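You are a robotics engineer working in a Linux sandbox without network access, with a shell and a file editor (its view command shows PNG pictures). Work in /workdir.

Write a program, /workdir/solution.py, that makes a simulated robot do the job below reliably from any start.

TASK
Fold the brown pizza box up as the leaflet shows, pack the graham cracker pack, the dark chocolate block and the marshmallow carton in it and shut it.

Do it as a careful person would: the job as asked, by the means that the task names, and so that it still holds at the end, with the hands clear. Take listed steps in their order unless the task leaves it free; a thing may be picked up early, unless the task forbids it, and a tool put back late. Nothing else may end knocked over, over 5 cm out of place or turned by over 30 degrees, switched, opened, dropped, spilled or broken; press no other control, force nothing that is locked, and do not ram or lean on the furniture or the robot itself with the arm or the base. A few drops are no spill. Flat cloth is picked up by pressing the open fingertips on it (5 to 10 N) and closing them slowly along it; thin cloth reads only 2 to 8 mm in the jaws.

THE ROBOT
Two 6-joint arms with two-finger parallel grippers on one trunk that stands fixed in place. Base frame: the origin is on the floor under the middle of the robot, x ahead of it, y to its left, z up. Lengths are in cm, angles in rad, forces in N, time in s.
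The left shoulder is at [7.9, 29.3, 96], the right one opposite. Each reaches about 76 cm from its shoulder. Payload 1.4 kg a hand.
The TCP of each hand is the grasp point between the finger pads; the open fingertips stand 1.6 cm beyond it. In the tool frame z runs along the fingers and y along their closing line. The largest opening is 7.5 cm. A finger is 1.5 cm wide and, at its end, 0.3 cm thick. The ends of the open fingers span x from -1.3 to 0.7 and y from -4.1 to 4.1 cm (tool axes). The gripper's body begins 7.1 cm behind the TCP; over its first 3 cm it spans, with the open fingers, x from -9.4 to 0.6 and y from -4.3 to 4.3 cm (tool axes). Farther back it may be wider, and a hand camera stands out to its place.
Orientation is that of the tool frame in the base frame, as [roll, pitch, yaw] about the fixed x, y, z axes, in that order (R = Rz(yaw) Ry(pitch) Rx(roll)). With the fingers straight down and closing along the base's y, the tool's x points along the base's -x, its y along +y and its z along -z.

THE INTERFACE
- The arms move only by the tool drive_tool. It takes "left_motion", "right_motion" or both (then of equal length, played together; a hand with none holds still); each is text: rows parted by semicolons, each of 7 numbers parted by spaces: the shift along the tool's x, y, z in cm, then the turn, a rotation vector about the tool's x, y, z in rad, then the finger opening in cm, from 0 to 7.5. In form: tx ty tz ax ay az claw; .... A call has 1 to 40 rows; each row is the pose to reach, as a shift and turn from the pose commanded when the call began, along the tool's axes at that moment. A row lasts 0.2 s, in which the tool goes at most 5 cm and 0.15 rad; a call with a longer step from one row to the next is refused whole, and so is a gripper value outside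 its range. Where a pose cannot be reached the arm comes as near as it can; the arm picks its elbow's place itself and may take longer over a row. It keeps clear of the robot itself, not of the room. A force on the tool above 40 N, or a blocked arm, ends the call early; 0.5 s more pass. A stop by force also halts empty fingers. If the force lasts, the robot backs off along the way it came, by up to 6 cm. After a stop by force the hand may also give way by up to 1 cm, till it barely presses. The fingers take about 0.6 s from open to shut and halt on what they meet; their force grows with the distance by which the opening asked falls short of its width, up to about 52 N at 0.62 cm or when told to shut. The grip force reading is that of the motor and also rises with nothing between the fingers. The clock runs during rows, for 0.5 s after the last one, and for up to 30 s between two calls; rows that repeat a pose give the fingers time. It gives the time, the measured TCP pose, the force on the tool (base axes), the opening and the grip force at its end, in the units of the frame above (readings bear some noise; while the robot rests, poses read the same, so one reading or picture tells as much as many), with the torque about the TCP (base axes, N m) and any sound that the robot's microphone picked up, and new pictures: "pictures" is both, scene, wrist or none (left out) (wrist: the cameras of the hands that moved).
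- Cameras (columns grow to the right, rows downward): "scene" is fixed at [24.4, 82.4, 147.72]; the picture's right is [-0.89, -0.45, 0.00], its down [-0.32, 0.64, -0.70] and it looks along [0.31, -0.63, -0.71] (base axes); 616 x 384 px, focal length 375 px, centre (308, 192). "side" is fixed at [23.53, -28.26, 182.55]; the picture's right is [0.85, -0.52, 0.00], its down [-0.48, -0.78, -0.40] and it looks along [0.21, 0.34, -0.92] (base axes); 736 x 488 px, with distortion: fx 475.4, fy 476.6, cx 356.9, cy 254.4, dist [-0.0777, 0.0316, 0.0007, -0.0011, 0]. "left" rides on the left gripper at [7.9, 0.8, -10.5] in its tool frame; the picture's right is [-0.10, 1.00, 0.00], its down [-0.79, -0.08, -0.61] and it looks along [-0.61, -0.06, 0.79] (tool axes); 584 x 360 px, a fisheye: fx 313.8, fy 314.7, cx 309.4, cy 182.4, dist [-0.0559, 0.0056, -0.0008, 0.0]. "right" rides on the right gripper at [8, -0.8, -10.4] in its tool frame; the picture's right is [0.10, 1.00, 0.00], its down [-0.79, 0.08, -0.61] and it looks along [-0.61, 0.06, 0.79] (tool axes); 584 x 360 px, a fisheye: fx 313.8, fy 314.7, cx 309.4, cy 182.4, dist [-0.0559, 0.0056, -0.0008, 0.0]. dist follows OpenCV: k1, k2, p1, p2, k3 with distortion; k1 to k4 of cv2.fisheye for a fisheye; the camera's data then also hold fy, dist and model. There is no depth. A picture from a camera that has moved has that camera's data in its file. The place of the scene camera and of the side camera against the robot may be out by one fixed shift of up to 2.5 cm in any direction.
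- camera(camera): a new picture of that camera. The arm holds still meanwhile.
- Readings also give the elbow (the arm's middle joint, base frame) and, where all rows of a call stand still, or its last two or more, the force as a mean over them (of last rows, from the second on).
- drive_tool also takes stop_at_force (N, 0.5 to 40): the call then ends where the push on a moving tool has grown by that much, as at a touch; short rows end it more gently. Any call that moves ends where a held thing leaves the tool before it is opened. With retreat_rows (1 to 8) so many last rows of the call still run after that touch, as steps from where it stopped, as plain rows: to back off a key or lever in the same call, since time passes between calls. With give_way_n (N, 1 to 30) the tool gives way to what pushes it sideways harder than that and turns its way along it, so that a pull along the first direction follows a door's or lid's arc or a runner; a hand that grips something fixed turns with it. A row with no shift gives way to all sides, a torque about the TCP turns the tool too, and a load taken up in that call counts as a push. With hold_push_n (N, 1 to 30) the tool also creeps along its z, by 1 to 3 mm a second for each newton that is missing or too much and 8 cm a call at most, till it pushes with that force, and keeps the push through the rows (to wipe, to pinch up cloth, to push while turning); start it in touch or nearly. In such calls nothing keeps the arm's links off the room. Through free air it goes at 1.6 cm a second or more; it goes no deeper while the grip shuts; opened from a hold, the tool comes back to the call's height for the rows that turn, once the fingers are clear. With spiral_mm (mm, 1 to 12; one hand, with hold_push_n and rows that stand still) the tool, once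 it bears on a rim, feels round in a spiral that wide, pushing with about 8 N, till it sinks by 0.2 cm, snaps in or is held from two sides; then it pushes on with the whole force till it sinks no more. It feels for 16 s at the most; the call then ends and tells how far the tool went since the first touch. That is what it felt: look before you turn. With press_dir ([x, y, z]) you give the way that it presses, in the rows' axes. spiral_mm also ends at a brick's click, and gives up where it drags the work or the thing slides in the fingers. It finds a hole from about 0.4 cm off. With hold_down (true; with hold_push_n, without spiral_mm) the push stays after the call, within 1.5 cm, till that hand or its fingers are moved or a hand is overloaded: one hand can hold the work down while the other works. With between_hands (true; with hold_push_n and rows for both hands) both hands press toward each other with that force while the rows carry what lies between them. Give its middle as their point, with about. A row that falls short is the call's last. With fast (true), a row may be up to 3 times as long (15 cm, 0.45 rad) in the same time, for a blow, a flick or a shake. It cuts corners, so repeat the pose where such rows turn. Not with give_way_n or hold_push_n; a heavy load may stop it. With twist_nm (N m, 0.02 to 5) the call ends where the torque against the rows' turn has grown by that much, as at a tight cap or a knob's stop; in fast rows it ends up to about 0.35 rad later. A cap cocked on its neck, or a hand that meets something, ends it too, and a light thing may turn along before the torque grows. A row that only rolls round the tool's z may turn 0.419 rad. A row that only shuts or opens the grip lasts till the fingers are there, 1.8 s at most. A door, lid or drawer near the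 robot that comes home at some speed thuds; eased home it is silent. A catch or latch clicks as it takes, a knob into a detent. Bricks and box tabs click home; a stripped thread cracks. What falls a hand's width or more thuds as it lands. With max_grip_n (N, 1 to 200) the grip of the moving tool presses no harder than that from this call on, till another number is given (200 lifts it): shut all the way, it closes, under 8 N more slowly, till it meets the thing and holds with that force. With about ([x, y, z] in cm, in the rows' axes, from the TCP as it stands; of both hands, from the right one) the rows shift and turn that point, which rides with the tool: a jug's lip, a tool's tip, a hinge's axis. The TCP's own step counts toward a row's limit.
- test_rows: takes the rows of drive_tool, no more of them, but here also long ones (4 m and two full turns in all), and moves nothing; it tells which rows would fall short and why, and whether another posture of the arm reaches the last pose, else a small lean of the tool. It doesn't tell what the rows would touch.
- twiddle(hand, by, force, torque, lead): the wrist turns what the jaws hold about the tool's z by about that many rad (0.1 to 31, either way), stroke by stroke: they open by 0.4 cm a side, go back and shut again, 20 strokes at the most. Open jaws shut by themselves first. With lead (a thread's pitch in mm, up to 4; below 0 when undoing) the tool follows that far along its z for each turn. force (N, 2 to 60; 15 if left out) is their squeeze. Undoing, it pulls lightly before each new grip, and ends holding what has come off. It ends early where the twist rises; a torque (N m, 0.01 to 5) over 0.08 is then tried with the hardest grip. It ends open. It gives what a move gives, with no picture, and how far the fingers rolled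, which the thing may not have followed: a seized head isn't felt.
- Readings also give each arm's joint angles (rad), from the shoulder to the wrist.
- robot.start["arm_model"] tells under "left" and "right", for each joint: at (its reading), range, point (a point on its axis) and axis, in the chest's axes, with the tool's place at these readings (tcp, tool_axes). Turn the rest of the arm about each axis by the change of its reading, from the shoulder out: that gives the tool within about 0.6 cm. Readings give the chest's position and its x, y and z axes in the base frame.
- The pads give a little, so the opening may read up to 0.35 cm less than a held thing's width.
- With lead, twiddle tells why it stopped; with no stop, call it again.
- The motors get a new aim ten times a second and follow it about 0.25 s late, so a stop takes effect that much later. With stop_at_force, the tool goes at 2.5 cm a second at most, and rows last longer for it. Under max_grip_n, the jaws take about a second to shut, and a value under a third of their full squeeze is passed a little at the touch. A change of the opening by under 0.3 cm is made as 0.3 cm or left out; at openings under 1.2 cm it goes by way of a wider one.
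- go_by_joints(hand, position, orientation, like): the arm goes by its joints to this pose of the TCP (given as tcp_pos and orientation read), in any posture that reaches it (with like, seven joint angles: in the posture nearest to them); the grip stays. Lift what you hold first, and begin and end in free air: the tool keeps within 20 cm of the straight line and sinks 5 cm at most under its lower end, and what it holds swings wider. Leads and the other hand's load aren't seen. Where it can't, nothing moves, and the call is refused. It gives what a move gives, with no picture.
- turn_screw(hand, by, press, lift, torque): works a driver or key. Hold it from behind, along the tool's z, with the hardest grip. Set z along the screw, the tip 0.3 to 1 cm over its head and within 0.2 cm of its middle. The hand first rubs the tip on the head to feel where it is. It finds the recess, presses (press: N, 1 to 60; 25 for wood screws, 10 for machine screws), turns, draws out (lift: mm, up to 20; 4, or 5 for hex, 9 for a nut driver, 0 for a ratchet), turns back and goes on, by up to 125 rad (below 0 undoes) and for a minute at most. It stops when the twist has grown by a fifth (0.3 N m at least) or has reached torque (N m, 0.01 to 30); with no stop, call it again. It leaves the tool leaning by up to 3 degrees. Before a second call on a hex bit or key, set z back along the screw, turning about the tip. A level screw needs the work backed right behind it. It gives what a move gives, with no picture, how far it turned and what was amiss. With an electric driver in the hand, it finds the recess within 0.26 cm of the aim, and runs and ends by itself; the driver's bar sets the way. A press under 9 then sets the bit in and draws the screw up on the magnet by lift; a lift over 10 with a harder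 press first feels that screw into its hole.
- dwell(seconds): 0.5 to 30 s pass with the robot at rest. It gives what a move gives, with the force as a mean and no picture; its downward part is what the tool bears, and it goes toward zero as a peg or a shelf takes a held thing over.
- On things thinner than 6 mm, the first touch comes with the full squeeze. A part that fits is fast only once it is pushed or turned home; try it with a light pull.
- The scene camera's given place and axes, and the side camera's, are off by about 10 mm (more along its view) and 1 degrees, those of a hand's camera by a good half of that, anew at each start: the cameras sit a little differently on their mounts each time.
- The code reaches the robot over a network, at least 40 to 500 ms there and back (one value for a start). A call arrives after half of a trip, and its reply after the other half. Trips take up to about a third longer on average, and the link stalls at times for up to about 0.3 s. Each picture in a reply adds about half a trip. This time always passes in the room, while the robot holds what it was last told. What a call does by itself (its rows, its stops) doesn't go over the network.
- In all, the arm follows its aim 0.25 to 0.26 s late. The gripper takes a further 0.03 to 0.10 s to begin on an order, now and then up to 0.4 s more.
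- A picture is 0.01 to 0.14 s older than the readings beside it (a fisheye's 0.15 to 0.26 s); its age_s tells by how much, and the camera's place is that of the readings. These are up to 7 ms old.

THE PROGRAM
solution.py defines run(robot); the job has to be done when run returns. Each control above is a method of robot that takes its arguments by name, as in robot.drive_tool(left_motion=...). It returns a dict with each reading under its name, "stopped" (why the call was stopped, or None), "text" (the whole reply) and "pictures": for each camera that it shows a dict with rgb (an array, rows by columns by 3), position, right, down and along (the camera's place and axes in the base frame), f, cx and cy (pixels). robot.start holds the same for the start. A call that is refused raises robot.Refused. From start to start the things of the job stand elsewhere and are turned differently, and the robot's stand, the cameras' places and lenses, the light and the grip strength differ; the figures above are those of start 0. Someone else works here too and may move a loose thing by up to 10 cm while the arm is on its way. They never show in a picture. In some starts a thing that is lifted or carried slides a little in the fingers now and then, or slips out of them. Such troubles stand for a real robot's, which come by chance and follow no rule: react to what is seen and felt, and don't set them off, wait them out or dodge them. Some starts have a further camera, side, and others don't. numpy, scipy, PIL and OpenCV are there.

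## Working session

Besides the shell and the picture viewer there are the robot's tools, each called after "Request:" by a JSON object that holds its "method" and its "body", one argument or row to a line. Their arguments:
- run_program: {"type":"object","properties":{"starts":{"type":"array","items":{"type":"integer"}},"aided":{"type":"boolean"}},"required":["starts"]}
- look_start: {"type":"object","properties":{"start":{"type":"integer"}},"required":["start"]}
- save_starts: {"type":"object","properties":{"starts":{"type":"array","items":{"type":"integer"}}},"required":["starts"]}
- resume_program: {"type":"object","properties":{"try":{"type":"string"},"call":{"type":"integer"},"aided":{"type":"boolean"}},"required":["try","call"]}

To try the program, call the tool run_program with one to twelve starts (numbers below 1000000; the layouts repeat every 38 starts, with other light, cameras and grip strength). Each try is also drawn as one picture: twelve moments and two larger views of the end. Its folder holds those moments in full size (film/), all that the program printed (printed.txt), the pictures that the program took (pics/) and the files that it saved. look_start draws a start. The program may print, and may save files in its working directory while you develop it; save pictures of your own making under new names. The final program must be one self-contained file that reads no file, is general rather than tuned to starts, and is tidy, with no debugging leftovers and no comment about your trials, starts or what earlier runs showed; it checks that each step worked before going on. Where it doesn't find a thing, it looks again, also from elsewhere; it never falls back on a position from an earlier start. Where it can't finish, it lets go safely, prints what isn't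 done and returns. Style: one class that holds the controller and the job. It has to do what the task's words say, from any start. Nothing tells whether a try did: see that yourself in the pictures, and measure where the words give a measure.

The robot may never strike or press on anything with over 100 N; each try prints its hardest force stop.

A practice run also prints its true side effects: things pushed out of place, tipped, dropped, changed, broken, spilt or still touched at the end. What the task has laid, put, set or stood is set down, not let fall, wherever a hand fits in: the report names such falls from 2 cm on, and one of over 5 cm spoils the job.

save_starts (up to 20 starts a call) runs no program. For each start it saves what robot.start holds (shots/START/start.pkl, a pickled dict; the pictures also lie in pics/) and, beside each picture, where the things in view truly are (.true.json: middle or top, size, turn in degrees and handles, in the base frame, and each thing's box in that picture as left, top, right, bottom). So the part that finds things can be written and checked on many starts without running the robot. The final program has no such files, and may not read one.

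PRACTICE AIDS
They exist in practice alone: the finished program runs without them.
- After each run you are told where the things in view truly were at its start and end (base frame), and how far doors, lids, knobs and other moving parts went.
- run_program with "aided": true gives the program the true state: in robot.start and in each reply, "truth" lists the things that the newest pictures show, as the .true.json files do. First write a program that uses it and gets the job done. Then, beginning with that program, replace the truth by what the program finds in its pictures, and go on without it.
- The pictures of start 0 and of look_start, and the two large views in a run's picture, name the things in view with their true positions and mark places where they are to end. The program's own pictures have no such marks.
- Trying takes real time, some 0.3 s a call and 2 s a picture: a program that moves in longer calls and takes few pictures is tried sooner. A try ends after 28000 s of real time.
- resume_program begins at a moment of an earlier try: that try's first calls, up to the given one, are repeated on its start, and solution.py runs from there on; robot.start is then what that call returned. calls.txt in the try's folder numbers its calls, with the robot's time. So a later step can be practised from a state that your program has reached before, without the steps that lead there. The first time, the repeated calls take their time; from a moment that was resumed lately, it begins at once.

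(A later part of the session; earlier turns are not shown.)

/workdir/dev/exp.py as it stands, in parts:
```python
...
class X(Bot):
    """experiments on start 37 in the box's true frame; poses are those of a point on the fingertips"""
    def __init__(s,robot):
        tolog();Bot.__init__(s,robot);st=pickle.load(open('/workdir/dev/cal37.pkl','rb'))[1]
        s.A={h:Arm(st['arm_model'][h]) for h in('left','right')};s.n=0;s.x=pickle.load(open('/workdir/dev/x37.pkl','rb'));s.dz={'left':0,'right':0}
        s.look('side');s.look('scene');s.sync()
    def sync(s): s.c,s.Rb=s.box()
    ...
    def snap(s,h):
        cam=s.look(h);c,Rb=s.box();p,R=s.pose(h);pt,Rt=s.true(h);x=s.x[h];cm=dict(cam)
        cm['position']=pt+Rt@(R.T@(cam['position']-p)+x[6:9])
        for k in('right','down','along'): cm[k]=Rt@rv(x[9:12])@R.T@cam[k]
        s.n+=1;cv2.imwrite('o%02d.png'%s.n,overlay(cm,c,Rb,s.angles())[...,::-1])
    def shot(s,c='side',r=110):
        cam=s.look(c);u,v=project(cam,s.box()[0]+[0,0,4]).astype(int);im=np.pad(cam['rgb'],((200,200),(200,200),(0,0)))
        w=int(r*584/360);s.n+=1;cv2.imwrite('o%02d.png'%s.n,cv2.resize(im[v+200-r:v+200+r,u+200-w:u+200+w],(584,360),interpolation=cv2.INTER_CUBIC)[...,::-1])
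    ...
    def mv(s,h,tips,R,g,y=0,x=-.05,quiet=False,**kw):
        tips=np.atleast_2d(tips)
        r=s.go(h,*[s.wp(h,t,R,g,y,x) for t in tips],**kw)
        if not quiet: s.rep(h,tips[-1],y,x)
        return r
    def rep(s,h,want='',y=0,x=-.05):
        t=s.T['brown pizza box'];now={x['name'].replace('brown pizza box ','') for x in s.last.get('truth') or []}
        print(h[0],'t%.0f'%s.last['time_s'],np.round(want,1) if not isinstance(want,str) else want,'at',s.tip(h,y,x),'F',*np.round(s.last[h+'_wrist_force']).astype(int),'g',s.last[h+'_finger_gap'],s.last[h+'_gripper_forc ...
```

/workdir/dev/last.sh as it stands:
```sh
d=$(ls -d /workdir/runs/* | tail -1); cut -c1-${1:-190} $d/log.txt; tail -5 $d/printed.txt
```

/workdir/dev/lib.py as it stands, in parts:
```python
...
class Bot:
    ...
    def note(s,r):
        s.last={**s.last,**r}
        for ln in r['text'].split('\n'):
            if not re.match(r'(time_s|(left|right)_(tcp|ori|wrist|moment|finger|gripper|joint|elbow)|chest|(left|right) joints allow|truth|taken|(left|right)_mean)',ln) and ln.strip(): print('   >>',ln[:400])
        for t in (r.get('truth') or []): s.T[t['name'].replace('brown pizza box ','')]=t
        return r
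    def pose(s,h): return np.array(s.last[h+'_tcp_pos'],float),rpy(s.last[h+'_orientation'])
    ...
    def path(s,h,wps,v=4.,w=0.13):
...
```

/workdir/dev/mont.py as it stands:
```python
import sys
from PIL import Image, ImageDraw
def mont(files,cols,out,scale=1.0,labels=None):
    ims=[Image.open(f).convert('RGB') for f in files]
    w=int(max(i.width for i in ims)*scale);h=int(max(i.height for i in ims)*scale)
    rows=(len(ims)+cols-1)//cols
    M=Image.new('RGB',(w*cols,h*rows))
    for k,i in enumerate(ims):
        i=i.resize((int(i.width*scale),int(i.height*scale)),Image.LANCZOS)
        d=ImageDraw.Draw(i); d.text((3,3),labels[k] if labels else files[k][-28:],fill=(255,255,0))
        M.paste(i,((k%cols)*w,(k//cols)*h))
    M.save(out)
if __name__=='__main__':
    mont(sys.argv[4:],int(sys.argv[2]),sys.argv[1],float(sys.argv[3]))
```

```bash
cd /workdir; cat > solution.py <<'E'
import sys
sys.path.insert(0,'/workdir/dev')
from exp import *
def run(robot):
    b=X(robot);h='left'
    R=lambda a:Ry(a)@Rz(-90)@DOWN
    b.mv(h,[(-2,4,8),(-2,4,2)],R(0),0,0);b.mv(h,(-2,4,-1.8),R(0),0,0,v=1);b.mv(h,(-11,12,-1.8),R(0),0,0,v=1);b.mv(h,(-10,11,5),R(0),0,0);b.sync()
    b.mv(h,[(-7.4,0,5),(-7.4,0,2)],R(-2.5),7.3,3.65)
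    for rolls in ((4,8,12,16,20),(5,10,15,20,25)):
        b.sync()
        b.mv(h,(-7.3,0,.8),R(-2.5),7.3,3.65,max_grip_n=200)
        b.mv(h,(-7.3,0,-5),R(-2.5),7.3,3.65,v=.7)
        g=6.7
        for a in (-2.5,)+rolls:
            b.gap[h]=0
            b.mv(h,(-7.3,0,-5),R(a),0,g/2,v=.4,w=.025,max_grip_n=13);g=b.last[h+'_finger_gap']
            if g<5: break
        b.snap(h)
        b.gap[h]=7.3
        b.mv(h,(-7.4,0,1),R(a),7.3,3.65,v=1);b.mv(h,(-7.4,0,1),R(-2.5),7.3,3.65)
    b.snap(h)
    b.note(robot.dwell(seconds=10));b.rep('left')
E
```

```text
(no output)
```

Request:
{"method": "run_program", "body": {
  "starts": [37],
  "aided": true
}}

```text
start 37: the program ran to its end; ended at 58 s after 31 calls; force stops 0; side effects: none; picture: runs/015_start37/film.png
truly, at the start (base frame, cm): brown pizza box middle [46.6, 2.2, 74.1], turned 2.0 degrees; graham cracker pack middle [22.1, -27.0, 75.1], turned -92.0 degrees; brown pizza box inside top [46.6, 2.4, 74.3], turned 2.0 degrees; dark chocolate block middle [40.6, -22.0, 74.8], turned -162.0 degrees; marshmallow carton middle [40.9, -37.2, 75.3], turned -142.0 degrees; brown pizza box left side middle [35.2, 1.8, 74.1], turned to -0.0 degrees (shut 90.0, open 0.0); brown pizza box left front ear middle [35.6, -9.9, 74.1], turned to -0.0 degrees (shut 90.0, open 0.0); brown pizza box left back ear middle [34.9, 13.6, 74.1], turned to 0.0 degrees (shut 90.0, open 0.0); brown pizza box front wall middle [47.0, -9.7, 74.1], turned to -0.0 degrees (shut 90.0, open 0.0); brown pizza box wall top middle [47.1, -12.8, 74.1], turned to -0.0 degrees (shut 90.0, open 0.0); brown pizza box inner wall middle [47.2, -15.9, 74.1], turned to -0.0 degrees (shut 90.0, open 0.0); brown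 pizza box back wall middle [46.3, 14.1, 74.1], turned to -0.0 degrees (shut 90.0, open 0.0); brown pizza box left lid wing middle [35.6, 25.5, 74.1], turned to 0.0 degrees (shut 90.0, open 0.0); brown pizza box right side middle [58.1, 2.5, 74.1], turned to -0.0 degrees (shut 90.0, open 0.0); brown pizza box right front ear middle [58.4, -9.2, 74.1], turned to -0.0 degrees (shut 90.0, open 0.0); brown pizza box lid middle [46.0, 25.5, 74.1], turned to 0.0 degrees (shut 90.0, open 0.0)
truly, at the end (base frame, cm): brown pizza box middle [42.5, 6.4, 74.2], turned -1.0 degrees; graham cracker pack middle [22.1, -27.0, 75.1], turned -92.0 degrees; brown pizza box inside top [42.5, 6.6, 74.3], turned -1.0 degrees; dark chocolate block middle [40.6, -22.0, 74.8], turned -162.0 degrees; marshmallow carton middle [40.9, -37.2, 75.3], turned -142.0 degrees; brown pizza box left side middle [31.1, 6.5, 74.7], turned to 11.1 degrees (shut 90.0, open 0.0); brown pizza box left back ear middle [31.3, 18.3, 74.7], turned to 0.0 degrees (shut 90.0, open 0.0); brown pizza box left front ear middle [31.0, -5.2, 74.7], turned to 0.0 degrees (shut 90.0, open 0.0); brown pizza box back wall middle [42.6, 18.3, 74.1], turned to -0.0 degrees (shut 90.0, open 0.0); brown pizza box front wall middle [42.4, -5.5, 74.2], turned to 0.1 degrees (shut 90.0, open 0.0); brown pizza box wall top middle [42.4, -8.6, 74.2], turned to -0.0 degrees (shut 90.0, open 0.0); brown pizza box inner wall middle [42.3, -11.7, 74.2], turned to -0.0 degrees (shut 90.0, open 0.0); brown pizza box right side middle [53.9, 6.3, 74.2], turned to 0.0 degrees (shut 90.0, open 0.0); brown pizza box left lid wing middle [32.4, 30.2, 74.2], turned to 0.0 degrees (shut 90.0, open 0.0); brown pizza box right back ear middle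 [54.0, 18.0, 74.2], turned to 0.1 degrees (shut 90.0, open 0.0); brown pizza box lid middle [42.7, 29.7, 74.1], turned to 0.0 degrees (shut 90.0, open 0.0)
truly, parts that move: brown pizza box left side turns from 90 (shut) to 0 (open) degrees: -0 at the start, -0 to 34.9 on the way, 11.1 at the end; brown pizza box left front ear turns from 90 (shut) to 0 (open) degrees: -0 at the start, -0 to -0 on the way, 0 at the end; brown pizza box left back ear turns from 90 (shut) to 0 (open) degrees: 0 at the start, 0 to 0 on the way, 0 at the end; brown pizza box front wall turns from 90 (shut) to 0 (open) degrees: -0 at the start, -0 to 0.1 on the way, 0.1 at the end; brown pizza box wall top turns from 90 (shut) to 0 (open) degrees: -0 at the start, -0 to -0 on the way, -0 at the end; brown pizza box inner wall turns from 90 (shut) to 0 (open) degrees: -0 at the start, -0 to -0 on the way, -0 at the end; brown pizza box back wall turns from 90 (shut) to 0 (open) degrees: -0 at the start, -0 to -0 on the way, -0 at the end; brown pizza box left lid wing turns from 90 (shut) to 0 (open) degrees: 0 at the start, 0 to 0 on the way, 0 at the end
```

```bash
cd /workdir; bash dev/last.sh
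```

```text
l t4 [-2  4  2] at [-1.93  3.78  2.33] F -2 2 1 g 0.0 37.5 | 46.6 2.2 74.1 2.0 0 
l t6 [-2.   4.  -1.8] at [-1.93  3.82  0.06] F -2 1 7 g 0.0 37.9 | 46.7 2.2 74.1 2.0 0 
l t9 [-11.   12.   -1.8] at [-6.94  9.25  0.12] F 4 -4 5 g 0.0 37.8 | 42.4 6.2 74.1 -1.0 0 
l t11 [-10  11   5] at [-9.91 11.13  4.91] F 1 0 -1 g 0.0 37.9 | 42.2 6.4 74.2 -1.0 0 
l t12 [-7.4  0.   2. ] at [-7.31  0.09  2.19] F 0 -1 2 g 7.25 0.1 | 42.2 6.4 74.2 -1.0 0 
l t13 [-7.3  0.   0.8] at [-7.42  0.02  0.94] F -1 2 2 g 7.25 0.0 | 42.2 6.4 74.2 -1.0 0 
l t15 [-7.3  0.  -5. ] at [-7.38 -0.03 -0.04] F -4 3 30 g 7.25 0.1 | 42.2 6.4 74.1 -1.0 0 
l t17 [-7.3  0.  -5. ] at [-7.67 -0.08 -0.07] F -6 1 28 g 6.74 13.8 | 42.0 6.4 74.1 -1.0 0 
l t19 [-7.3  0.  -5. ] at [-7.71 -0.05 -0.09] F -7 0 27 g 6.7 12.3 | 42.0 6.4 74.1 -1.0 0 ls=6
l t20 [-7.3  0.  -5. ] at [-7.67 -0.05 -0.03] F -8 1 24 g 6.67 10.9 | 42.0 6.4 74.1 -1.0 0 ls=11
l t21 [-7.3  0.  -5. ] at [-7.76 -0.08 -0.03] F -5 0 22 g 6.62 8.7 | 42.0 6.4 74.1 -1.0 0 ls=17
l t23 [-7.3  0.  -5. ] at [-7.78 -0.06 -0.01] F -3 -1 22 g 6.58 13.4 | 42.0 6.4 74.1 -1.0 0 ls=22
l t25 [-7.3  0.  -5. ] at [-7.78  0.01  0.02] F -3 -1 20 g 6.46 8.2 | 42.0 6.4 74.1 -1.0 0 ls=27
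l t27 [-7.4  0.   1. ] at [-7.64  0.13  0.79] F -1 0 -2 g 7.26 0.0 | 42.0 6.4 74.2 -1.0 0 ls=8
l t29 [-7.4  0.   1. ] at [-7.41  0.02  0.87] F 2 -1 1 g 7.26 0.0 | 42.0 6.4 74.2 -1.0 0 ls=8
l t30 [-7.3  0.   0.8] at [-7.26  0.02  0.79] F 1 0 1 g 7.26 0.0 | 42.0 6.4 74.2 -1.0 0 ls=8
l t32 [-7.3  0.  -5. ] at [-7.24 -0.17 -0.06] F -3 3 30 g 7.28 0.7 | 42.0 6.4 74.1 -1.0 0 ls=8
l t33 [-7.3  0.  -5. ] at [-7.57 -0.08 -0.07] F -8 2 29 g 6.9 11.9 | 41.8 6.4 74.1 -1.0 0 ls=8
l t35 [-7.3  0.  -5. ] at [-7.49 -0.03 -0.09] F -9 2 26 g 6.82 9.0 | 41.8 6.4 74.1 -1.0 0 ls=15
l t37 [-7.3  0.  -5. ] at [-7.48 -0.1   0.  ] F -6 0 23 g 6.75 12.5 | 41.8 6.4 74.1 -1.0 0 ls=22
l t39 [-7.3  0.  -5. ] at [-7.52 -0.03 -0.02] F -3 -1 21 g 6.67 8.7 | 41.8 6.4 74.1 -1.0 0 ls=30
l t41 [-7.3  0.  -5. ] at [-7.72 -0.02 -0.03] F 1 -3 20 g 6.19 8.1 | 41.9 6.4 74.1 -1.0 0 ls=35
l t42 [-7.3  0.  -5. ] at [-8.23  0.01 -0.16] F -4 3 18 g 5.15 9.5 | 42.3 6.4 74.1 -1.0 0 ls=33
l t45 [-7.4  0.   1. ] at [-8.15  0.17  0.92] F 2 -2 -1 g 7.33 0.1 | 42.5 6.4 74.2 -1.0 0 ls=11
l t46 [-7.4  0.   1. ] at [-7.38 -0.08  0.97] F 4 -2 -2 g 7.33 0.1 | 42.5 6.4 74.2 -1.0 0 ls=11
l t58  at [-11.06  -0.05   0.81] F 1 -1 -1 g 7.33 0.0 | 42.5 6.4 74.2 -1.0 0 ls=11
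```

```bash
cd /workdir; tail -4 runs/015_start37/calls.txt; cat > solution.py <<'E'
import sys
sys.path.insert(0,'/workdir/dev')
from exp import *
def run(robot):
    b=X(robot);h='left'
    b.mv(h,(-17,3,7),Ry(-30)@Rz(-90)@DOWN,7,max_grip_n=200)
    b.mv(h,(-17,3,5),Ry(-35)@Rz(-90)@DOWN,0)
    Rr=Rx(18)@Rz(90)@DOWN
    b.mv('right',[(4,-25,14),(4,-3,8),(4,-3,1.5)],Rr,5)
    b.mv('right',(4,-2,-3.5),Rr,5,v=1)
    R=Ry(-35)@Rz(-90)@DOWN
    b.mv(h,(-15,1,.1),R,0);b.mv(h,(-13.2,1,0.1),R,0,v=.5)
    b.shot()
    pt=lambda t,r=4.2:(-8.65-r*np.cos(np.radians(t))-.3*np.sin(np.radians(t)),1,.15+r*np.sin(np.radians(t))-.3*np.cos(np.radians(t)))
    lo=5
    for top in(50,80,110,135,160):
        b.mv(h,[pt(t) for t in np.arange(lo,top+1,7.5)],R,0,v=1)
        b.note(robot.dwell(seconds=1));b.rep(h)
        b.shot()
        lo=max(5,top*.3-10)
        b.mv(h,[pt(t) for t in np.arange(top,lo,-7.5)],R,0,v=1)
        b.note(robot.dwell(seconds=3));b.rep(h)
    b.note(robot.dwell(seconds=20));b.rep('left');b.shot()
E
```

```text
28 44.8 s drive_tool
29 46.3 s drive_tool
30 46.6 s camera
31 57.5 s dwell
```

Request:
{"method": "resume_program", "body": {
  "try": "runs/015_start37",
  "call": 31,
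  "aided": true
}}

```text
start 37: the program ran to its end; ended at 156 s after 37 calls; force stops 0; side effects: snack box is still touched; picture: runs/016_start37/film.png
truly, at the start (base frame, cm): brown pizza box middle [46.6, 2.2, 74.1], turned 2.0 degrees; graham cracker pack middle [22.1, -27.0, 75.1], turned -92.0 degrees; brown pizza box inside top [46.6, 2.4, 74.3], turned 2.0 degrees; dark chocolate block middle [40.6, -22.0, 74.8], turned -162.0 degrees; marshmallow carton middle [40.9, -37.2, 75.3], turned -142.0 degrees; brown pizza box left side middle [35.2, 1.8, 74.1], turned to -0.0 degrees (shut 90.0, open 0.0); brown pizza box left front ear middle [35.6, -9.9, 74.1], turned to -0.0 degrees (shut 90.0, open 0.0); brown pizza box left back ear middle [34.9, 13.6, 74.1], turned to 0.0 degrees (shut 90.0, open 0.0); brown pizza box front wall middle [47.0, -9.7, 74.1], turned to -0.0 degrees (shut 90.0, open 0.0); brown pizza box wall top middle [47.1, -12.8, 74.1], turned to -0.0 degrees (shut 90.0, open 0.0); brown pizza box inner wall middle [47.2, -15.9, 74.1], turned to -0.0 degrees (shut 90.0, open 0.0); brown pizza box back wall middle [46.3, 14.1, 74.1], turned to -0.0 degrees (shut 90.0, open 0.0); brown pizza box left lid wing middle [35.6, 25.5, 74.1], turned to 0.0 degrees (shut 90.0, open 0.0); brown pizza box right side middle [58.1, 2.5, 74.1], turned to -0.0 degrees (shut 90.0, open 0.0); brown pizza box right front ear middle [58.4, -9.2, 74.1], turned to -0.0 degrees (shut 90.0, open 0.0); brown pizza box lid middle [46.0, 25.5, 74.1], turned to 0.0 degrees (shut 90.0, open 0.0)
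truly, at the end (base frame, cm): brown pizza box middle [44.3, 7.7, 74.1], turned -5.0 degrees; graham cracker pack middle [22.1, -27.0, 75.1], turned -92.0 degrees; brown pizza box inside top [44.4, 7.9, 74.3], turned -5.0 degrees; dark chocolate block middle [40.6, -22.0, 74.8], turned -162.0 degrees; marshmallow carton middle [40.9, -37.2, 75.3], turned -142.0 degrees; brown pizza box left side middle [33.1, 8.7, 74.8], turned to 14.1 degrees (shut 90.0, open 0.0); brown pizza box right side middle [55.7, 6.7, 74.2], turned to 0.0 degrees (shut 90.0, open 0.0); brown pizza box front wall middle [43.3, -4.2, 74.2], turned to 0.0 degrees (shut 90.0, open 0.0); brown pizza box right front ear middle [54.7, -5.0, 74.2], turned to 0.1 degrees (shut 90.0, open 0.0); brown pizza box left front ear middle [32.0, -3.0, 74.8], turned to 0.0 degrees (shut 90.0, open 0.0); brown pizza box wall top middle [43.0, -7.3, 74.2], turned to -0.0 degrees (shut 90.0, open 0.0); brown pizza box left back ear middle [34.1, 20.4, 74.8], turned to 0.0 degrees (shut 90.0, open 0.0); brown pizza box inner wall middle [42.8, -10.3, 74.2], turned to -0.0 degrees (shut 90.0, open 0.0); brown pizza box back wall middle [45.4, 19.6, 74.1], turned to 0.0 degrees (shut 90.0, open 0.0); brown pizza box right back ear middle [56.7, 18.4, 74.2], turned to 0.1 degrees (shut 90.0, open 0.0); leaflet middle [72.5, 8.0, 87.3], turned -83.0 degrees
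truly, parts that move: brown pizza box left side turns from 90 (shut) to 0 (open) degrees: -0 at the start, -0 to 34.9 on the way, 14.1 at the end; brown pizza box left front ear turns from 90 (shut) to 0 (open) degrees: -0 at the start, -0 to -0 on the way, 0 at the end; brown pizza box left back ear turns from 90 (shut) to 0 (open) degrees: 0 at the start, 0 to 0 on the way, 0 at the end; brown pizza box front wall turns from 90 (shut) to 0 (open) degrees: -0 at the start, -0 to 0.1 on the way, 0 at the end; brown pizza box wall top turns from 90 (shut) to 0 (open) degrees: -0 at the start, -0 to -0 on the way, -0 at the end; brown pizza box inner wall turns from 90 (shut) to 0 (open) degrees: -0 at the start, -0 to -0 on the way, -0 at the end; brown pizza box back wall turns from 90 (shut) to 0 (open) degrees: -0 at the start, -0 to -0 on the way, 0 at the end; brown pizza box left lid wing turns from 90 (shut) to 0 (open) degrees: 0 at the start, 0 to 0 on the way, 0 at the end
```

```bash
cd /workdir; bash dev/last.sh; d=$(ls -d runs/* | tail -1); python3 dev/mont.py view/a.png 3 0.7 $d/o*.png
```

```text
l t61 [-17   3   7] at [-16.82   2.73   7.06] F 2 -3 -2 g 7.02 0.1 | 42.5 6.4 74.2 -1.0 0 ls=11
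l t62 [-17   3   5] at [-17.     2.8    5.12] F 0 1 1 g 0.0 38.7 | 42.5 6.4 74.2 -1.0 0 ls=11
r t68 [ 4.  -3.   1.5] at [ 4.17 -2.82  1.64] F 6 5 0 g 4.9 0.1 | 42.5 6.4 74.2 -1.0 0 ls=11
r t70 [ 4.  -2.  -3.5] at [ 4.19 -2.28  0.13] F -8 -8 13 g 4.91 0.6 | 42.7 6.6 74.1 -1.0 0 ls=11
l t71 [-15.    1.    0.1] at [-15.1    1.14   0.38] F -2 4 3 g 0.0 38.9 | 42.7 6.6 74.1 -1.0 0 ls=11
l t72 [-13.2   1.    0.1] at [-13.67   1.24   0.03] F -1 -1 0 g 0.0 38.6 | 42.7 6.7 74.1 -1.0 0 ls=11
l t75 [-11.6   1.    3.2] at [-12.85   1.79   1.98] F -3 2 -3 g 0.0 38.2 | 43.2 7.0 74.1 -2.0 0 ls=28
l t77  at [-12.85   1.79   1.98] F -1 0 -4 g 0.0 37.9 | 43.2 7.0 74.1 -2.0 0 ls=28
l t79 [-12.8   1.    0.8] at [-13.32   1.5    0.56] F -1 2 2 g 0.0 38.1 | 43.2 7.0 74.1 -2.0 0 ls=14
l t83  at [-13.32   1.5    0.56] F -1 1 1 g 0.0 38.2 | 43.2 7.0 74.1 -2.0 0 ls=14
l t86 [-9.7  1.   4.2] at [-11.41   2.01   2.79] F -2 1 -2 g 0.0 38.7 | 44.3 7.6 74.1 -5.0 0 ls=14
l t88  at [-10.27   1.21   3.72] F -1 -1 -1 g 0.0 38.5 | 44.3 7.6 74.1 -5.0 0 ls=14
l t91 [-12.7   1.    1.3] at [-12.59   1.01   1.43] F 0 0 1 g 0.0 38.6 | 44.3 7.6 74.1 -5.0 0 ls=14
l t94  at [-12.59   1.01   1.43] F 1 0 0 g 0.0 38.5 | 44.3 7.7 74.1 -5.0 0 ls=14
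l t98 [-7.9  1.   4.3] at [-8.1   1.13  4.31] F -1 1 0 g 0.0 38.4 | 44.3 7.7 74.1 -5.0 0 ls=14
l t100  at [-8.09  1.11  4.34] F 0 2 1 g 0.0 38.8 | 44.3 7.7 74.1 -5.0 0 ls=14
l t103 [-12.5   1.    1.8] at [-12.5    0.99   2.02] F 0 0 1 g 0.0 38.2 | 44.3 7.7 74.1 -5.0 0 ls=14
l t107  at [-12.5    0.99   2.02] F 0 -1 0 g 0.0 38.4 | 44.3 7.7 74.1 -5.0 0 ls=14
l t111 [-5.9  1.   3.3] at [-6.1   1.15  3.46] F 0 0 0 g 0.0 38.8 | 44.3 7.7 74.1 -5.0 0 ls=14
l t112  at [-5.99  1.15  3.41] F -1 0 1 g 0.0 38.5 | 44.3 7.7 74.1 -5.0 0 ls=14
l t116 [-12.2   1.    2.5] at [-12.11   1.     2.53] F 1 0 2 g 0.0 38.7 | 44.3 7.7 74.1 -5.0 0 ls=14
l t120  at [-12.07   1.     2.59] F 0 1 2 g 0.0 38.3 | 44.3 7.7 74.1 -5.0 0 ls=14
l t125 [-4.9  1.   2. ] at [-5.    1.2   2.16] F -2 0 0 g 0.0 38.5 | 44.3 7.7 74.1 -5.0 0 ls=14
l t126  at [-5.    1.2   2.16] F -1 0 2 g 0.0 38.5 | 44.3 7.7 74.1 -5.0 0 ls=14
l t131 [-12.1   1.    2.6] at [-11.96   1.02   2.85] F 2 -2 -1 g 0.0 38.8 | 44.3 7.7 74.1 -5.0 0 ls=14
l t135  at [-11.98   1.     2.83] F 0 0 1 g 0.0 38.7 | 44.3 7.7 74.1 -5.0 0 ls=14
l t155  at [-12.     0.97   2.85] F 0 1 1 g 0.0 38.9 | 44.3 7.7 74.1 -5.0 0 ls=14
```

```bash
cd /workdir; cat > solution.py <<'E'
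import sys
sys.path.insert(0,'/workdir/dev')
from exp import *
def run(robot):
    b=X(robot);h='left'
    R=lambda a:Ry(a)@Rz(-90)@DOWN
    for rolls in ((10,20,'w',15,10),(10,20,25,'w',20,15),(10,20,25,'w',20,15),(5,10,20,'w',10,0)):
        b.sync()
        b.mv(h,(-7.5,0,.8),R(-2.5),7.3,3.65,max_grip_n=200,quiet=True)
        b.mv(h,(-7.5,0,-5),R(-2.5),7.3,3.65,v=1,quiet=True)
        g=6.5
        for a in (-2.5,)+rolls:
            if a=='w': b.note(robot.dwell(seconds=5));b.rep(h,'wait');b.snap(h);continue
            b.gap[h]=0;z=-5-max(a,0)*.05
            b.mv(h,(-7.5,0,z),R(a),0,g/2,v=.4,w=.025,max_grip_n=12);g=b.last[h+'_finger_gap']
        b.gap[h]=min(7.3,g+1.5);b.mv(h,(-7.5,0,z),R(a),b.gap[h],g/2)
        b.mv(h,(-7.5,0,1),R(a),7.3,3.65,v=1);b.mv(h,(-7.5,0,1),R(-2.5),7.3,3.65)
    b.snap(h)
    b.note(robot.dwell(seconds=20));b.rep('left')
E
```

```text
(no output)
```

Request:
{"method": "resume_program", "body": {
  "try": "runs/015_start37",
  "call": 31,
  "aided": true
}}

```text
start 37: the program ran to its end; ended at 183 s after 56 calls; force stops 0; side effects: none; picture: runs/017_start37/film.png
truly, at the start (base frame, cm): brown pizza box middle [46.6, 2.2, 74.1], turned 2.0 degrees; graham cracker pack middle [22.1, -27.0, 75.1], turned -92.0 degrees; brown pizza box inside top [46.6, 2.4, 74.3], turned 2.0 degrees; dark chocolate block middle [40.6, -22.0, 74.8], turned -162.0 degrees; marshmallow carton middle [40.9, -37.2, 75.3], turned -142.0 degrees; brown pizza box left side middle [35.2, 1.8, 74.1], turned to -0.0 degrees (shut 90.0, open 0.0); brown pizza box left front ear middle [35.6, -9.9, 74.1], turned to -0.0 degrees (shut 90.0, open 0.0); brown pizza box left back ear middle [34.9, 13.6, 74.1], turned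 to 0.0 degrees (shut 90.0, open 0.0); brown pizza box front wall middle [47.0, -9.7, 74.1], turned to -0.0 degrees (shut 90.0, open 0.0); brown pizza box wall top middle [47.1, -12.8, 74.1], turned to -0.0 degrees (shut 90.0, open 0.0); brown pizza box inner wall middle [47.2, -15.9, 74.1], turned to -0.0 degrees (shut 90.0, open 0.0); brown pizza box back wall middle [46.3, 14.1, 74.1], turned to -0.0 degrees (shut 90.0, open 0.0); brown pizza box left lid wing middle [35.6, 25.5, 74.1], turned to 0.0 degrees (shut 90.0, open 0.0); brown pizza box right side middle [58.1, 2.5, 74.1], turned to -0.0 degrees (shut 90.0, open 0.0); brown pizza box right front ear middle [58.4, -9.2, 74.1], turned to -0.0 degrees (shut 90.0, open 0.0); brown pizza box lid middle [46.0, 25.5, 74.1], turned to 0.0 degrees (shut 90.0, open 0.0)
truly, at the end (base frame, cm): brown pizza box middle [44.2, 6.8, 74.2], turned 2.0 degrees; graham cracker pack middle [22.1, -27.0, 75.1], turned -92.0 degrees; brown pizza box inside top [44.2, 7.0, 74.3], turned 2.0 degrees; dark chocolate block middle [40.6, -22.0, 74.8], turned -162.0 degrees; marshmallow carton middle [40.9, -37.2, 75.3], turned -142.0 degrees; brown pizza box left side middle [33.1, 6.5, 75.4], turned to 26.7 degrees (shut 90.0, open 0.0); brown pizza box left back ear middle [32.7, 18.2, 75.4], turned to 0.0 degrees (shut 90.0, open 0.0); brown pizza box left front ear middle [33.4, -5.3, 75.4], turned to 0.0 degrees (shut 90.0, open 0.0); brown pizza box back wall middle [43.8, 18.7, 74.2], turned to 0.0 degrees (shut 90.0, open 0.0); brown pizza box front wall middle [44.5, -5.1, 74.2], turned to 0.4 degrees (shut 90.0, open 0.0); brown pizza box wall top middle [44.6, -8.2, 74.2], turned to -0.0 degrees (shut 90.0, open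 0.0); brown pizza box inner wall middle [44.7, -11.3, 74.2], turned to -0.0 degrees (shut 90.0, open 0.0); brown pizza box right side middle [55.6, 7.1, 74.2], turned to 0.0 degrees (shut 90.0, open 0.0); brown pizza box left lid wing middle [33.1, 30.2, 74.2], turned to 0.9 degrees (shut 90.0, open 0.0); brown pizza box right back ear middle [55.2, 18.9, 74.2], turned to 0.0 degrees (shut 90.0, open 0.0); brown pizza box right front ear middle [55.9, -4.6, 74.2], turned to 0.1 degrees (shut 90.0, open 0.0)
truly, parts that move: brown pizza box left side turns from 90 (shut) to 0 (open) degrees: -0 at the start, -0 to 52.8 on the way, 26.7 at the end; brown pizza box left front ear turns from 90 (shut) to 0 (open) degrees: -0 at the start, -0 to -0 on the way, 0 at the end; brown pizza box left back ear turns from 90 (shut) to 0 (open) degrees: 0 at the start, 0 to 0 on the way, 0 at the end; brown pizza box front wall turns from 90 (shut) to 0 (open) degrees: -0 at the start, -0 to 0.8 on the way, 0.4 at the end; brown pizza box wall top turns from 90 (shut) to 0 (open) degrees: -0 at the start, -0 to -0 on the way, -0 at the end; brown pizza box inner wall turns from 90 (shut) to 0 (open) degrees: -0 at the start, -0 to -0 on the way, -0 at the end; brown pizza box back wall turns from 90 (shut) to 0 (open) degrees: -0 at the start, -0 to -0 on the way, 0 at the end; brown pizza box left lid wing turns from 90 (shut) to 0 (open) degrees: 0 at the start, 0 to 0.9 on the way, 0.9 at the end
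```

```bash
cd /workdir; bash dev/last.sh; d=$(ls -d runs/* | tail -1); python3 dev/mont.py view/a.png 3 0.7 $d/o*.png
```

```text
l t64 [-7.5  0.  -5. ] at [-7.96 -0.28 -0.12] F -7 1 29 g 6.62 7.0 | 42.4 6.4 74.1 -1.0 0 ls=11
l t66 [-7.5  0.  -5.5] at [-7.8  -0.24 -0.09] F -5 0 24 g 6.24 8.9 | 42.3 6.4 74.1 -1.0 0 ls=25
l t69 [-7.5  0.  -6. ] at [-7.99 -0.19 -0.05] F -4 1 23 g 6.06 8.6 | 42.3 6.4 74.1 -1.0 0 ls=39
l t75 wait at [-10.9   -0.2    1.07] F -2 -1 24 g 6.06 8.1 | 42.3 6.4 74.1 -1.0 0 ls=39
l t77 [-7.5  0.  -5.8] at [-8.03 -0.22  0.  ] F -2 -2 25 g 6.13 11.2 | 42.3 6.4 74.1 -1.0 0 ls=34
l t78 [-7.5  0.  -5.5] at [-8.02 -0.17 -0.02] F -5 1 25 g 6.19 14.6 | 42.3 6.4 74.1 -1.0 0 ls=27
l t80 [-7.5  0.  -5.5] at [-8.42 -0.25  0.07] F -5 -1 27 g 7.18 0.1 | 42.3 6.4 74.1 -1.0 0 ls=20
l t82 [-7.5  0.   1. ] at [-7.65  0.14  0.81] F 1 -1 -1 g 7.3 0.0 | 42.4 6.4 74.2 -1.0 0 ls=20
l t83 [-7.5  0.   1. ] at [-7.51  0.14  0.88] F 3 -3 -2 g 7.3 0.0 | 42.4 6.4 74.2 -1.0 0 ls=20
l t87 [-7.5  0.  -5. ] at [-7.86 -0.02 -0.13] F -6 1 28 g 6.78 7.2 | 42.1 6.4 74.1 -1.0 0 ls=20
l t90 [-7.5  0.  -5.5] at [-7.54 -0.02 -0.11] F -5 -1 25 g 6.29 8.8 | 42.1 6.4 74.1 -1.0 0 ls=33
l t93 [-7.5  0.  -6. ] at [-7.7   0.02  0.  ] F -2 0 24 g 5.94 8.3 | 42.1 6.4 74.1 -1.0 0 ls=47
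l t95 [-7.5  0.  -6.2] at [-8.35 -0.01 -0.12] F 3 -4 21 g 4.93 9.6 | 42.5 6.4 74.1 0.0 0 ls=49
l t100 wait at [-11.06   0.01   1.16] F 0 -1 21 g 4.91 9.4 | 42.5 6.4 74.1 0.0 0 ls=49
l t102 [-7.5  0.  -6. ] at [-8.82  0.08  0.05] F -1 -2 23 g 4.91 9.4 | 42.5 6.4 74.1 0.0 0 ls=45
l t104 [-7.5  0.  -5.8] at [-8.82  0.07  0.01] F 0 -3 25 g 4.91 9.3 | 42.5 6.4 74.1 0.0 0 ls=40
   >> left hand out of reach, approached as far as the arm can: row 1 (row 1: the arm can't take that pose from this posture; short by 0.0 cm and 0.087 rad)
l t106 [-7.5  0.  -5.8] at [-9.57  0.28  0.77] F 2 0 1 g 6.38 0.0 | 43.5 6.6 74.1 1.0 0 ls=17
l t109 [-7.5  0.   1. ] at [-8.06  0.25  0.56] F -6 3 1 g 7.12 0.1 | 43.5 6.6 74.2 1.0 0 fw=1 llw=1 ls=15
l t110 [-7.5  0.   1. ] at [-7.14 -0.07  0.5 ] F 3 -2 -2 g 7.12 0.1 | 43.5 6.6 74.2 1.0 0 fw=1 llw=1 ls=15
l t115 [-7.5  0.  -5. ] at [-7.51 -0.18 -0.11] F -7 -1 26 g 6.64 11.8 | 43.5 6.6 74.1 1.0 0 fw=1 llw=1 ls=15
l t117 [-7.5  0.  -5.5] at [-7.36 -0.16 -0.02] F -4 -2 23 g 6.43 10.6 | 43.5 6.6 74.1 1.0 0 fw=1 llw=1 ls=33
l t120 [-7.5  0.  -6. ] at [-7.85 -0.07 -0.09] F 3 -2 21 g 5.71 6.8 | 43.6 6.6 74.1 1.0 0 fw=1 llw=1 ls=46
l t121 [-7.5  0.  -6.2] at [-8.56 -0.03 -0.08] F 0 -2 20 g 5.01 14.2 | 43.6 6.7 74.1 1.0 0 fw=1 llw=1 ls=48
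l t127 wait at [-11.02  -0.22   1.4 ] F 1 -2 21 g 5.01 14.0 | 43.6 6.7 74.1 1.0 0 fw=1 llw=1 ls=48
l t129 [-7.5  0.  -6. ] at [-8.81 -0.02  0.1 ] F 2 -2 23 g 5.01 14.1 | 43.6 6.7 74.1 1.0 0 fw=1 llw=1 ls=45
l t130 [-7.5  0.  -5.8] at [-8.82 -0.05  0.1 ] F 0 -2 24 g 5.01 14.0 | 43.6 6.7 74.1 1.0 0 fw=1 llw=1 ls=40
l t132 [-7.5  0.  -5.8] at [-9.41 -0.11  0.32] F -1 -3 23 g 6.4 0.1 | 43.6 6.7 74.2 1.0 0 fw=1 llw=1 ls=23
l t134 [-7.5  0.   1. ] at [-8.01  0.24  0.32] F -5 4 0 g 7.14 0.1 | 43.7 6.7 74.2 1.0 0 fw=1 llw=1 ls=23
l t136 [-7.5  0.   1. ] at [-7.24  0.01  0.39] F 3 -2 -1 g 7.14 0.1 | 43.7 6.7 74.2 1.0 0 fw=1 llw=1 ls=23
l t140 [-7.5  0.  -5. ] at [-7.34 -0.19 -0.09] F -7 -2 25 g 6.37 13.8 | 43.8 6.7 74.1 1.0 0 fw=1 llw=1 ls=23
l t142 [-7.5  0.  -5.2] at [-7.35 -0.17 -0.05] F -6 1 23 g 6.22 7.7 | 43.8 6.7 74.1 1.0 0 fw=1 llw=1 ls=34
l t144 [-7.5  0.  -5.5] at [-7.42 -0.17 -0.01] F -5 1 23 g 6.1 8.7 | 43.8 6.7 74.1 1.0 0 fw=1 llw=1 ls=41
l t146 [-7.5  0.  -6. ] at [-7.87 -0.07 -0.13] F 3 -4 22 g 5.09 6.8 | 43.9 6.7 74.1 1.0 0 llw=1 ls=53
l t152 wait at [-10.9   -0.27   1.08] F 0 -1 22 g 4.77 7.8 | 43.9 6.7 74.1 1.0 0 llw=1 ls=52
l t155 [-7.5  0.  -5.5] at [-8.55 -0.17  0.01] F -4 -1 24 g 4.75 7.2 | 43.9 6.8 74.1 1.0 0 llw=1 ls=42
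l t157 [-7.5  0.  -5. ] at [-8.64 -0.23  0.03] F -6 -2 25 g 4.72 12.8 | 43.9 6.7 74.1 1.0 0 llw=1 ls=32
l t158 [-7.5  0.  -5. ] at [-8.83 -0.2  -0.01] F -7 -1 25 g 6.13 0.1 | 44.1 6.8 74.1 2.0 0 llw=1 ls=27
l t160 [-7.5  0.   1. ] at [-7.46  0.09  0.47] F 2 -3 -3 g 7.14 0.0 | 44.2 6.8 74.2 2.0 0 llw=1 ls=27
l t161 [-7.5  0.   1. ] at [-7.24  0.27  0.39] F 2 -2 -1 g 7.14 0.0 | 44.2 6.8 74.2 2.0 0 llw=1 ls=27
l t182  at [-10.93   0.16   0.47] F 2 -1 -1 g 7.14 0.1 | 44.2 6.8 74.2 2.0 0 llw=1 ls=27
```

```bash
cd /workdir; cat > solution.py <<'E'
import sys
sys.path.insert(0,'/workdir/dev')
from exp import *
def run(robot):
    b=X(robot);out=[]
    b.mv('left',(-7.5,0,8),DOWN,0)
    for h,P in(('left',(0,4)),('right',(-2,-14))):
        for R in (DOWN,Rz(-90 if h=='left' else 70)@DOWN,Ry(-15)@Rx(-10 if h=='left' else 10)@Rz(-60)@DOWN):
            b.mv(h,(*P,2),R,7,quiet=True)
            for d,r in(((0,0,-2),(0,0,0)),((0,0,-5),(0,0,0)),((1,0,-5),(3,0,0)),((-1,1,-5),(0,4,6)),((0,-1,-4),(-5,-3,-8))):
                b.mv(h,np.r_[P,0]+d,rv(np.radians(r))@R,7,v=1,quiet=True);b.note(robot.dwell(seconds=.6))
                out.append((h,b.q(h),b.pose(h),b.cmd[h],b.last[h+'_wrist_force'],b.last[h+'_moment']))
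            b.mv(h,(*P,3),R,7)
        b.mv(h,(0,20 if h=='left' else -20,12),DOWN,7)
    pickle.dump(out,open('/workdir/dev/stiff.pkl','wb'));pickle.dump(out,open('stiff.pkl','wb'))
E
cat > dev/t13.py <<'E'
import sys,glob; sys.path.insert(0,'dev')
from exp import *
out=pickle.load(open(sorted(glob.glob('runs/*/stiff.pkl'))[-1],'rb'));st=pickle.load(open('dev/cal37.pkl','rb'))[1]
for h in('left','right'):
    A=Arm(st['arm_model'][h]);D=[];T=[]
    for hh,q,(p,R),(pc,Rc),F,M in out:
        if hh!=h: continue
        q0,_=A.ik(p,R,q,margin=-1);q1,_=A.ik(pc,Rc,q,margin=-1);pp,_,P,Ax=A.fk(q)
        T.append(np.cross(Ax,pp-P)@F/100+Ax@M);D.append(q0-q1)
    D=np.array(D);T=np.array(T);k=(D*T).sum(0)/(D*D).sum(0);print(h,k,(T-k*D).std(0));print(np.c_[D*100,T][::2])
E
```

```text
(no output)
```

Request:
{"method": "resume_program", "body": {
  "try": "runs/015_start37",
  "call": 31,
  "aided": true
}}

```text
start 37: the program ran to its end; ended at 177 s after 78 calls; force stops 4, the hardest at 47 N; side effects: none; picture: runs/018_start37/film.png
truly, at the start (base frame, cm): brown pizza box middle [46.6, 2.2, 74.1], turned 2.0 degrees; graham cracker pack middle [22.1, -27.0, 75.1], turned -92.0 degrees; brown pizza box inside top [46.6, 2.4, 74.3], turned 2.0 degrees; dark chocolate block middle [40.6, -22.0, 74.8], turned -162.0 degrees; marshmallow carton middle [40.9, -37.2, 75.3], turned -142.0 degrees; brown pizza box left side middle [35.2, 1.8, 74.1], turned to -0.0 degrees (shut 90.0, open 0.0); brown pizza box left front ear middle [35.6, -9.9, 74.1], turned to -0.0 degrees (shut 90.0, open 0.0); brown pizza box left back ear middle [34.9, 13.6, 74.1], turned to 0.0 degrees (shut 90.0, open 0.0); brown pizza box front wall middle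 [47.0, -9.7, 74.1], turned to -0.0 degrees (shut 90.0, open 0.0); brown pizza box wall top middle [47.1, -12.8, 74.1], turned to -0.0 degrees (shut 90.0, open 0.0); brown pizza box inner wall middle [47.2, -15.9, 74.1], turned to -0.0 degrees (shut 90.0, open 0.0); brown pizza box back wall middle [46.3, 14.1, 74.1], turned to -0.0 degrees (shut 90.0, open 0.0); brown pizza box left lid wing middle [35.6, 25.5, 74.1], turned to 0.0 degrees (shut 90.0, open 0.0); brown pizza box right side middle [58.1, 2.5, 74.1], turned to -0.0 degrees (shut 90.0, open 0.0); brown pizza box right front ear middle [58.4, -9.2, 74.1], turned to -0.0 degrees (shut 90.0, open 0.0); brown pizza box lid middle [46.0, 25.5, 74.1], turned to 0.0 degrees (shut 90.0, open 0.0)
truly, at the end (base frame, cm): brown pizza box middle [44.3, 8.5, 74.2], turned 1.0 degrees; graham cracker pack middle [22.1, -27.0, 75.1], turned -92.0 degrees; brown pizza box inside top [44.3, 8.7, 74.3], turned 1.0 degrees; dark chocolate block middle [40.6, -22.0, 74.8], turned -162.0 degrees; marshmallow carton middle [40.9, -37.2, 75.3], turned -142.0 degrees; brown pizza box inner wall middle [44.8, -9.5, 74.1], turned to 0.1 degrees (shut 90.0, open 0.0); brown pizza box lid middle [43.8, 31.9, 74.1], turned to 0.0 degrees (shut 90.0, open 0.0); brown pizza box back wall middle [44.1, 20.5, 74.1], turned to -0.0 degrees (shut 90.0, open 0.0); brown pizza box wall top middle [44.7, -6.5, 74.2], turned to -0.1 degrees (shut 90.0, open 0.0); brown pizza box front wall middle [44.6, -3.4, 74.2], turned to 0.0 degrees (shut 90.0, open 0.0); brown pizza box left lid wing middle [33.4, 32.0, 74.2], turned to 0.0 degrees (shut 90.0, open 0.0); brown pizza box left back ear middle [32.7, 20.0, 74.7], turned to 0.0 degrees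 (shut 90.0, open 0.0); brown pizza box left front ear middle [33.3, -3.5, 74.7], turned to 0.0 degrees (shut 90.0, open 0.0); brown pizza box right lid wing middle [54.2, 32.4, 74.2], turned to 0.0 degrees (shut 90.0, open 0.0); brown pizza box right back ear middle [55.5, 20.6, 74.2], turned to 0.1 degrees (shut 90.0, open 0.0); brown pizza box lid flap middle [43.6, 42.8, 74.2], turned to 0.0 degrees (shut 90.0, open 0.0)
truly, parts that move: brown pizza box left side turns from 90 (shut) to 0 (open) degrees: -0 at the start, -0 to 11.1 on the way, 11.1 at the end; brown pizza box left front ear turns from 90 (shut) to 0 (open) degrees: -0 at the start, -0 to -0 on the way, 0 at the end; brown pizza box left back ear turns from 90 (shut) to 0 (open) degrees: 0 at the start, 0 to 0 on the way, 0 at the end; brown pizza box front wall turns from 90 (shut) to 0 (open) degrees: -0 at the start, -0.1 to 0.1 on the way, 0 at the end; brown pizza box wall top turns from 90 (shut) to 0 (open) degrees: -0 at the start, -0.4 to 0.2 on the way, -0.1 at the end; brown pizza box inner wall turns from 90 (shut) to 0 (open) degrees: -0 at the start, -0 to 0.4 on the way, 0.1 at the end; brown pizza box back wall turns from 90 (shut) to 0 (open) degrees: -0 at the start, -0 to -0 on the way, -0 at the end; brown pizza box left lid wing turns from 90 (shut) to 0 (open) degrees: 0 at the start, 0 to 0 on the way, 0 at the end
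```

```bash
cd /workdir; bash dev/last.sh; sed -i 's/pickle.dump(out,open(.\/workdir\/dev\/stiff.pkl.,.wb.));//' solution.py; python3 dev/t13.py
```

```text
l t63 [-7.5  0.   8. ] at [-7.68  0.01  7.81] F 5 -3 -2 g 2.83 0.1 | 42.5 6.4 74.2 -1.0 0 ls=11
l t79 [0 4 3] at [-0.14  4.03  2.69] F -6 3 0 g 7.04 0.1 | 42.5 6.4 74.2 -1.0 0 ls=11
l t97 [0 4 3] at [-0.04  4.07  3.24] F 2 -2 -1 g 7.04 0.0 | 42.6 6.4 74.2 -1.0 0 ls=11
l t114 [0 4 3] at [-0.42  4.48  2.28] F 3 -2 -2 g 7.04 0.0 | 42.6 6.4 74.2 -1.0 0 ls=11
l t116 [ 0 20 12] at [ 0.06 19.99 12.22] F -3 0 -1 g 7.04 0.0 | 42.6 6.4 74.2 -1.0 0 ls=11
r t134 [ -2 -14   3] at [ -2.53 -14.22   2.68] F 0 1 -3 g 6.9 0.1 | 42.6 6.4 74.2 -1.0 0 ls=11
r t152 [ -2 -14   3] at [ -2.31 -14.13   2.83] F -1 0 -2 g 6.9 0.0 | 42.6 6.4 74.2 -1.0 0 ls=11
   >> stops so far: 1, the hardest at 44 N
   >> stopped in row 4 (right hand): the force on the tool passed its limit at 44 N (the readings are from after the stop); the commanded pose is now the measured one
STOPPED stopped in row 4 (right hand): the force on the tool passed its limit at 44 N (the readings are from after the stop); the commanded pose is now the measured one
   >> stops so far: 1, the hardest at 44 N
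   >> stops so far: 2, the hardest at 44 N
   >> stopped in row 6 (right hand): the force on the tool passed its limit at 40 N (the readings are from after the stop); the commanded pose is now the measured one
STOPPED stopped in row 6 (right hand): the force on the tool passed its limit at 40 N (the readings are from after the stop); the commanded pose is now the measured one
   >> stops so far: 2, the hardest at 44 N
   >> stops so far: 3, the hardest at 44 N
   >> stopped in row 7 (right hand): the force on the tool passed its limit at 41 N (the readings are from after the stop); the commanded pose is now the measured one
STOPPED stopped in row 7 (right hand): the force on the tool passed its limit at 41 N (the readings are from after the stop); the commanded pose is now the measured one
   >> stops so far: 3, the hardest at 44 N
   >> stops so far: 4, the hardest at 47 N
   >> stopped in row 6 (right hand): the force on the tool passed its limit at 47 N (the readings are from after the stop); the commanded pose is now the measured one
STOPPED stopped in row 6 (right hand): the force on the tool passed its limit at 47 N (the readings are from after the stop); the commanded pose is now the measured one
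   >> stops so far: 4, the hardest at 47 N
   >> stops so far: 4, the hardest at 47 N
r t174 [ -2 -14   3] at [ -1.5  -13.96   2.12] F -2 -1 -1 g 6.9 0.0 | 44.3 8.5 74.2 1.0 0 ls=11
   >> stops so far: 4, the hardest at 47 N
r t176 [  0 -20  12] at [  0.52 -19.76  11.85] F -7 -4 -2 g 6.9 0.1 | 44.3 8.5 74.2 1.0 0 
left [77.29 76.15 73.51 11.66 11.86  8.88] [0.19 0.5  0.48 0.35 0.12 0.07]
[[ -0.26  -4.11  -0.92   4.58   0.23   0.22  -0.41  -2.43  -0.33   1.12   0.25  -0.11]
 [ -1.14  -8.69  -3.06  15.68  -4.58  -1.37  -0.61  -6.72  -2.03   1.88  -0.55  -0.19]
 [ -0.79  -8.32  -2.28  13.99   2.24   1.51  -0.41  -6.24  -2.29   1.4    0.28   0.11]
 [  0.15  -9.6   -3.38  13.97   1.29   0.96   0.48  -7.23  -2.65   1.68   0.08   0.12]
 [  2.4   -9.58  -3.52   8.61   3.73   0.42   1.98  -7.93  -3.39   0.76   0.26   0.09]
 [  0.18  -6.54  -1.53   7.98   0.03  -0.16  -0.05  -4.77  -1.     1.24  -0.13   0.02]
 [ -0.34 -13.04  -3.48  20.81  -4.08   0.22   0.    -9.62  -2.43   2.52  -0.47   0.09]
 [ -1.45 -12.    -2.99  16.38  -1.11   1.24  -1.03  -9.26  -2.9    1.37  -0.21   0.05]]
right [67.43 74.86 75.84 11.27  9.56  8.13] [0.27 0.8  0.63 0.44 0.16 0.06]
[[-0.32 -4.77 -0.75  5.12 -0.65 -0.23  0.   -2.46  0.02  1.37  0.03 -0.11]
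 [ 0.77 -9.7  -3.63 17.91  0.43  0.95  0.44 -7.39 -2.3   2.06 -0.1   0.1 ]
 [-0.76 -7.79 -3.04 11.45 -8.57 -3.08 -0.54 -6.21 -2.42  0.88 -0.76 -0.24]
 [-0.14 -9.96 -3.39 14.28  0.1   0.16 -0.09 -7.56 -2.99  1.37  0.1   0.04]
 [-0.69 -9.15 -3.75 13.5   6.85  3.96 -0.4  -7.32 -2.83  1.2   0.81  0.3 ]
 [-1.61 -9.38 -0.81  9.69 -3.6  -1.   -1.2  -6.43 -0.52  1.46 -0.45 -0.17]
 [-0.07 -0.   -0.06  0.07 -0.02 -0.07 -0.29 -1.84 -1.25 -0.23 -0.23  0.12]
 [ 0.42  0.19 -0.62 -0.62  1.84  0.44 -0.17 -1.52 -0.19  0.31 -0.27 -0.02]]
```

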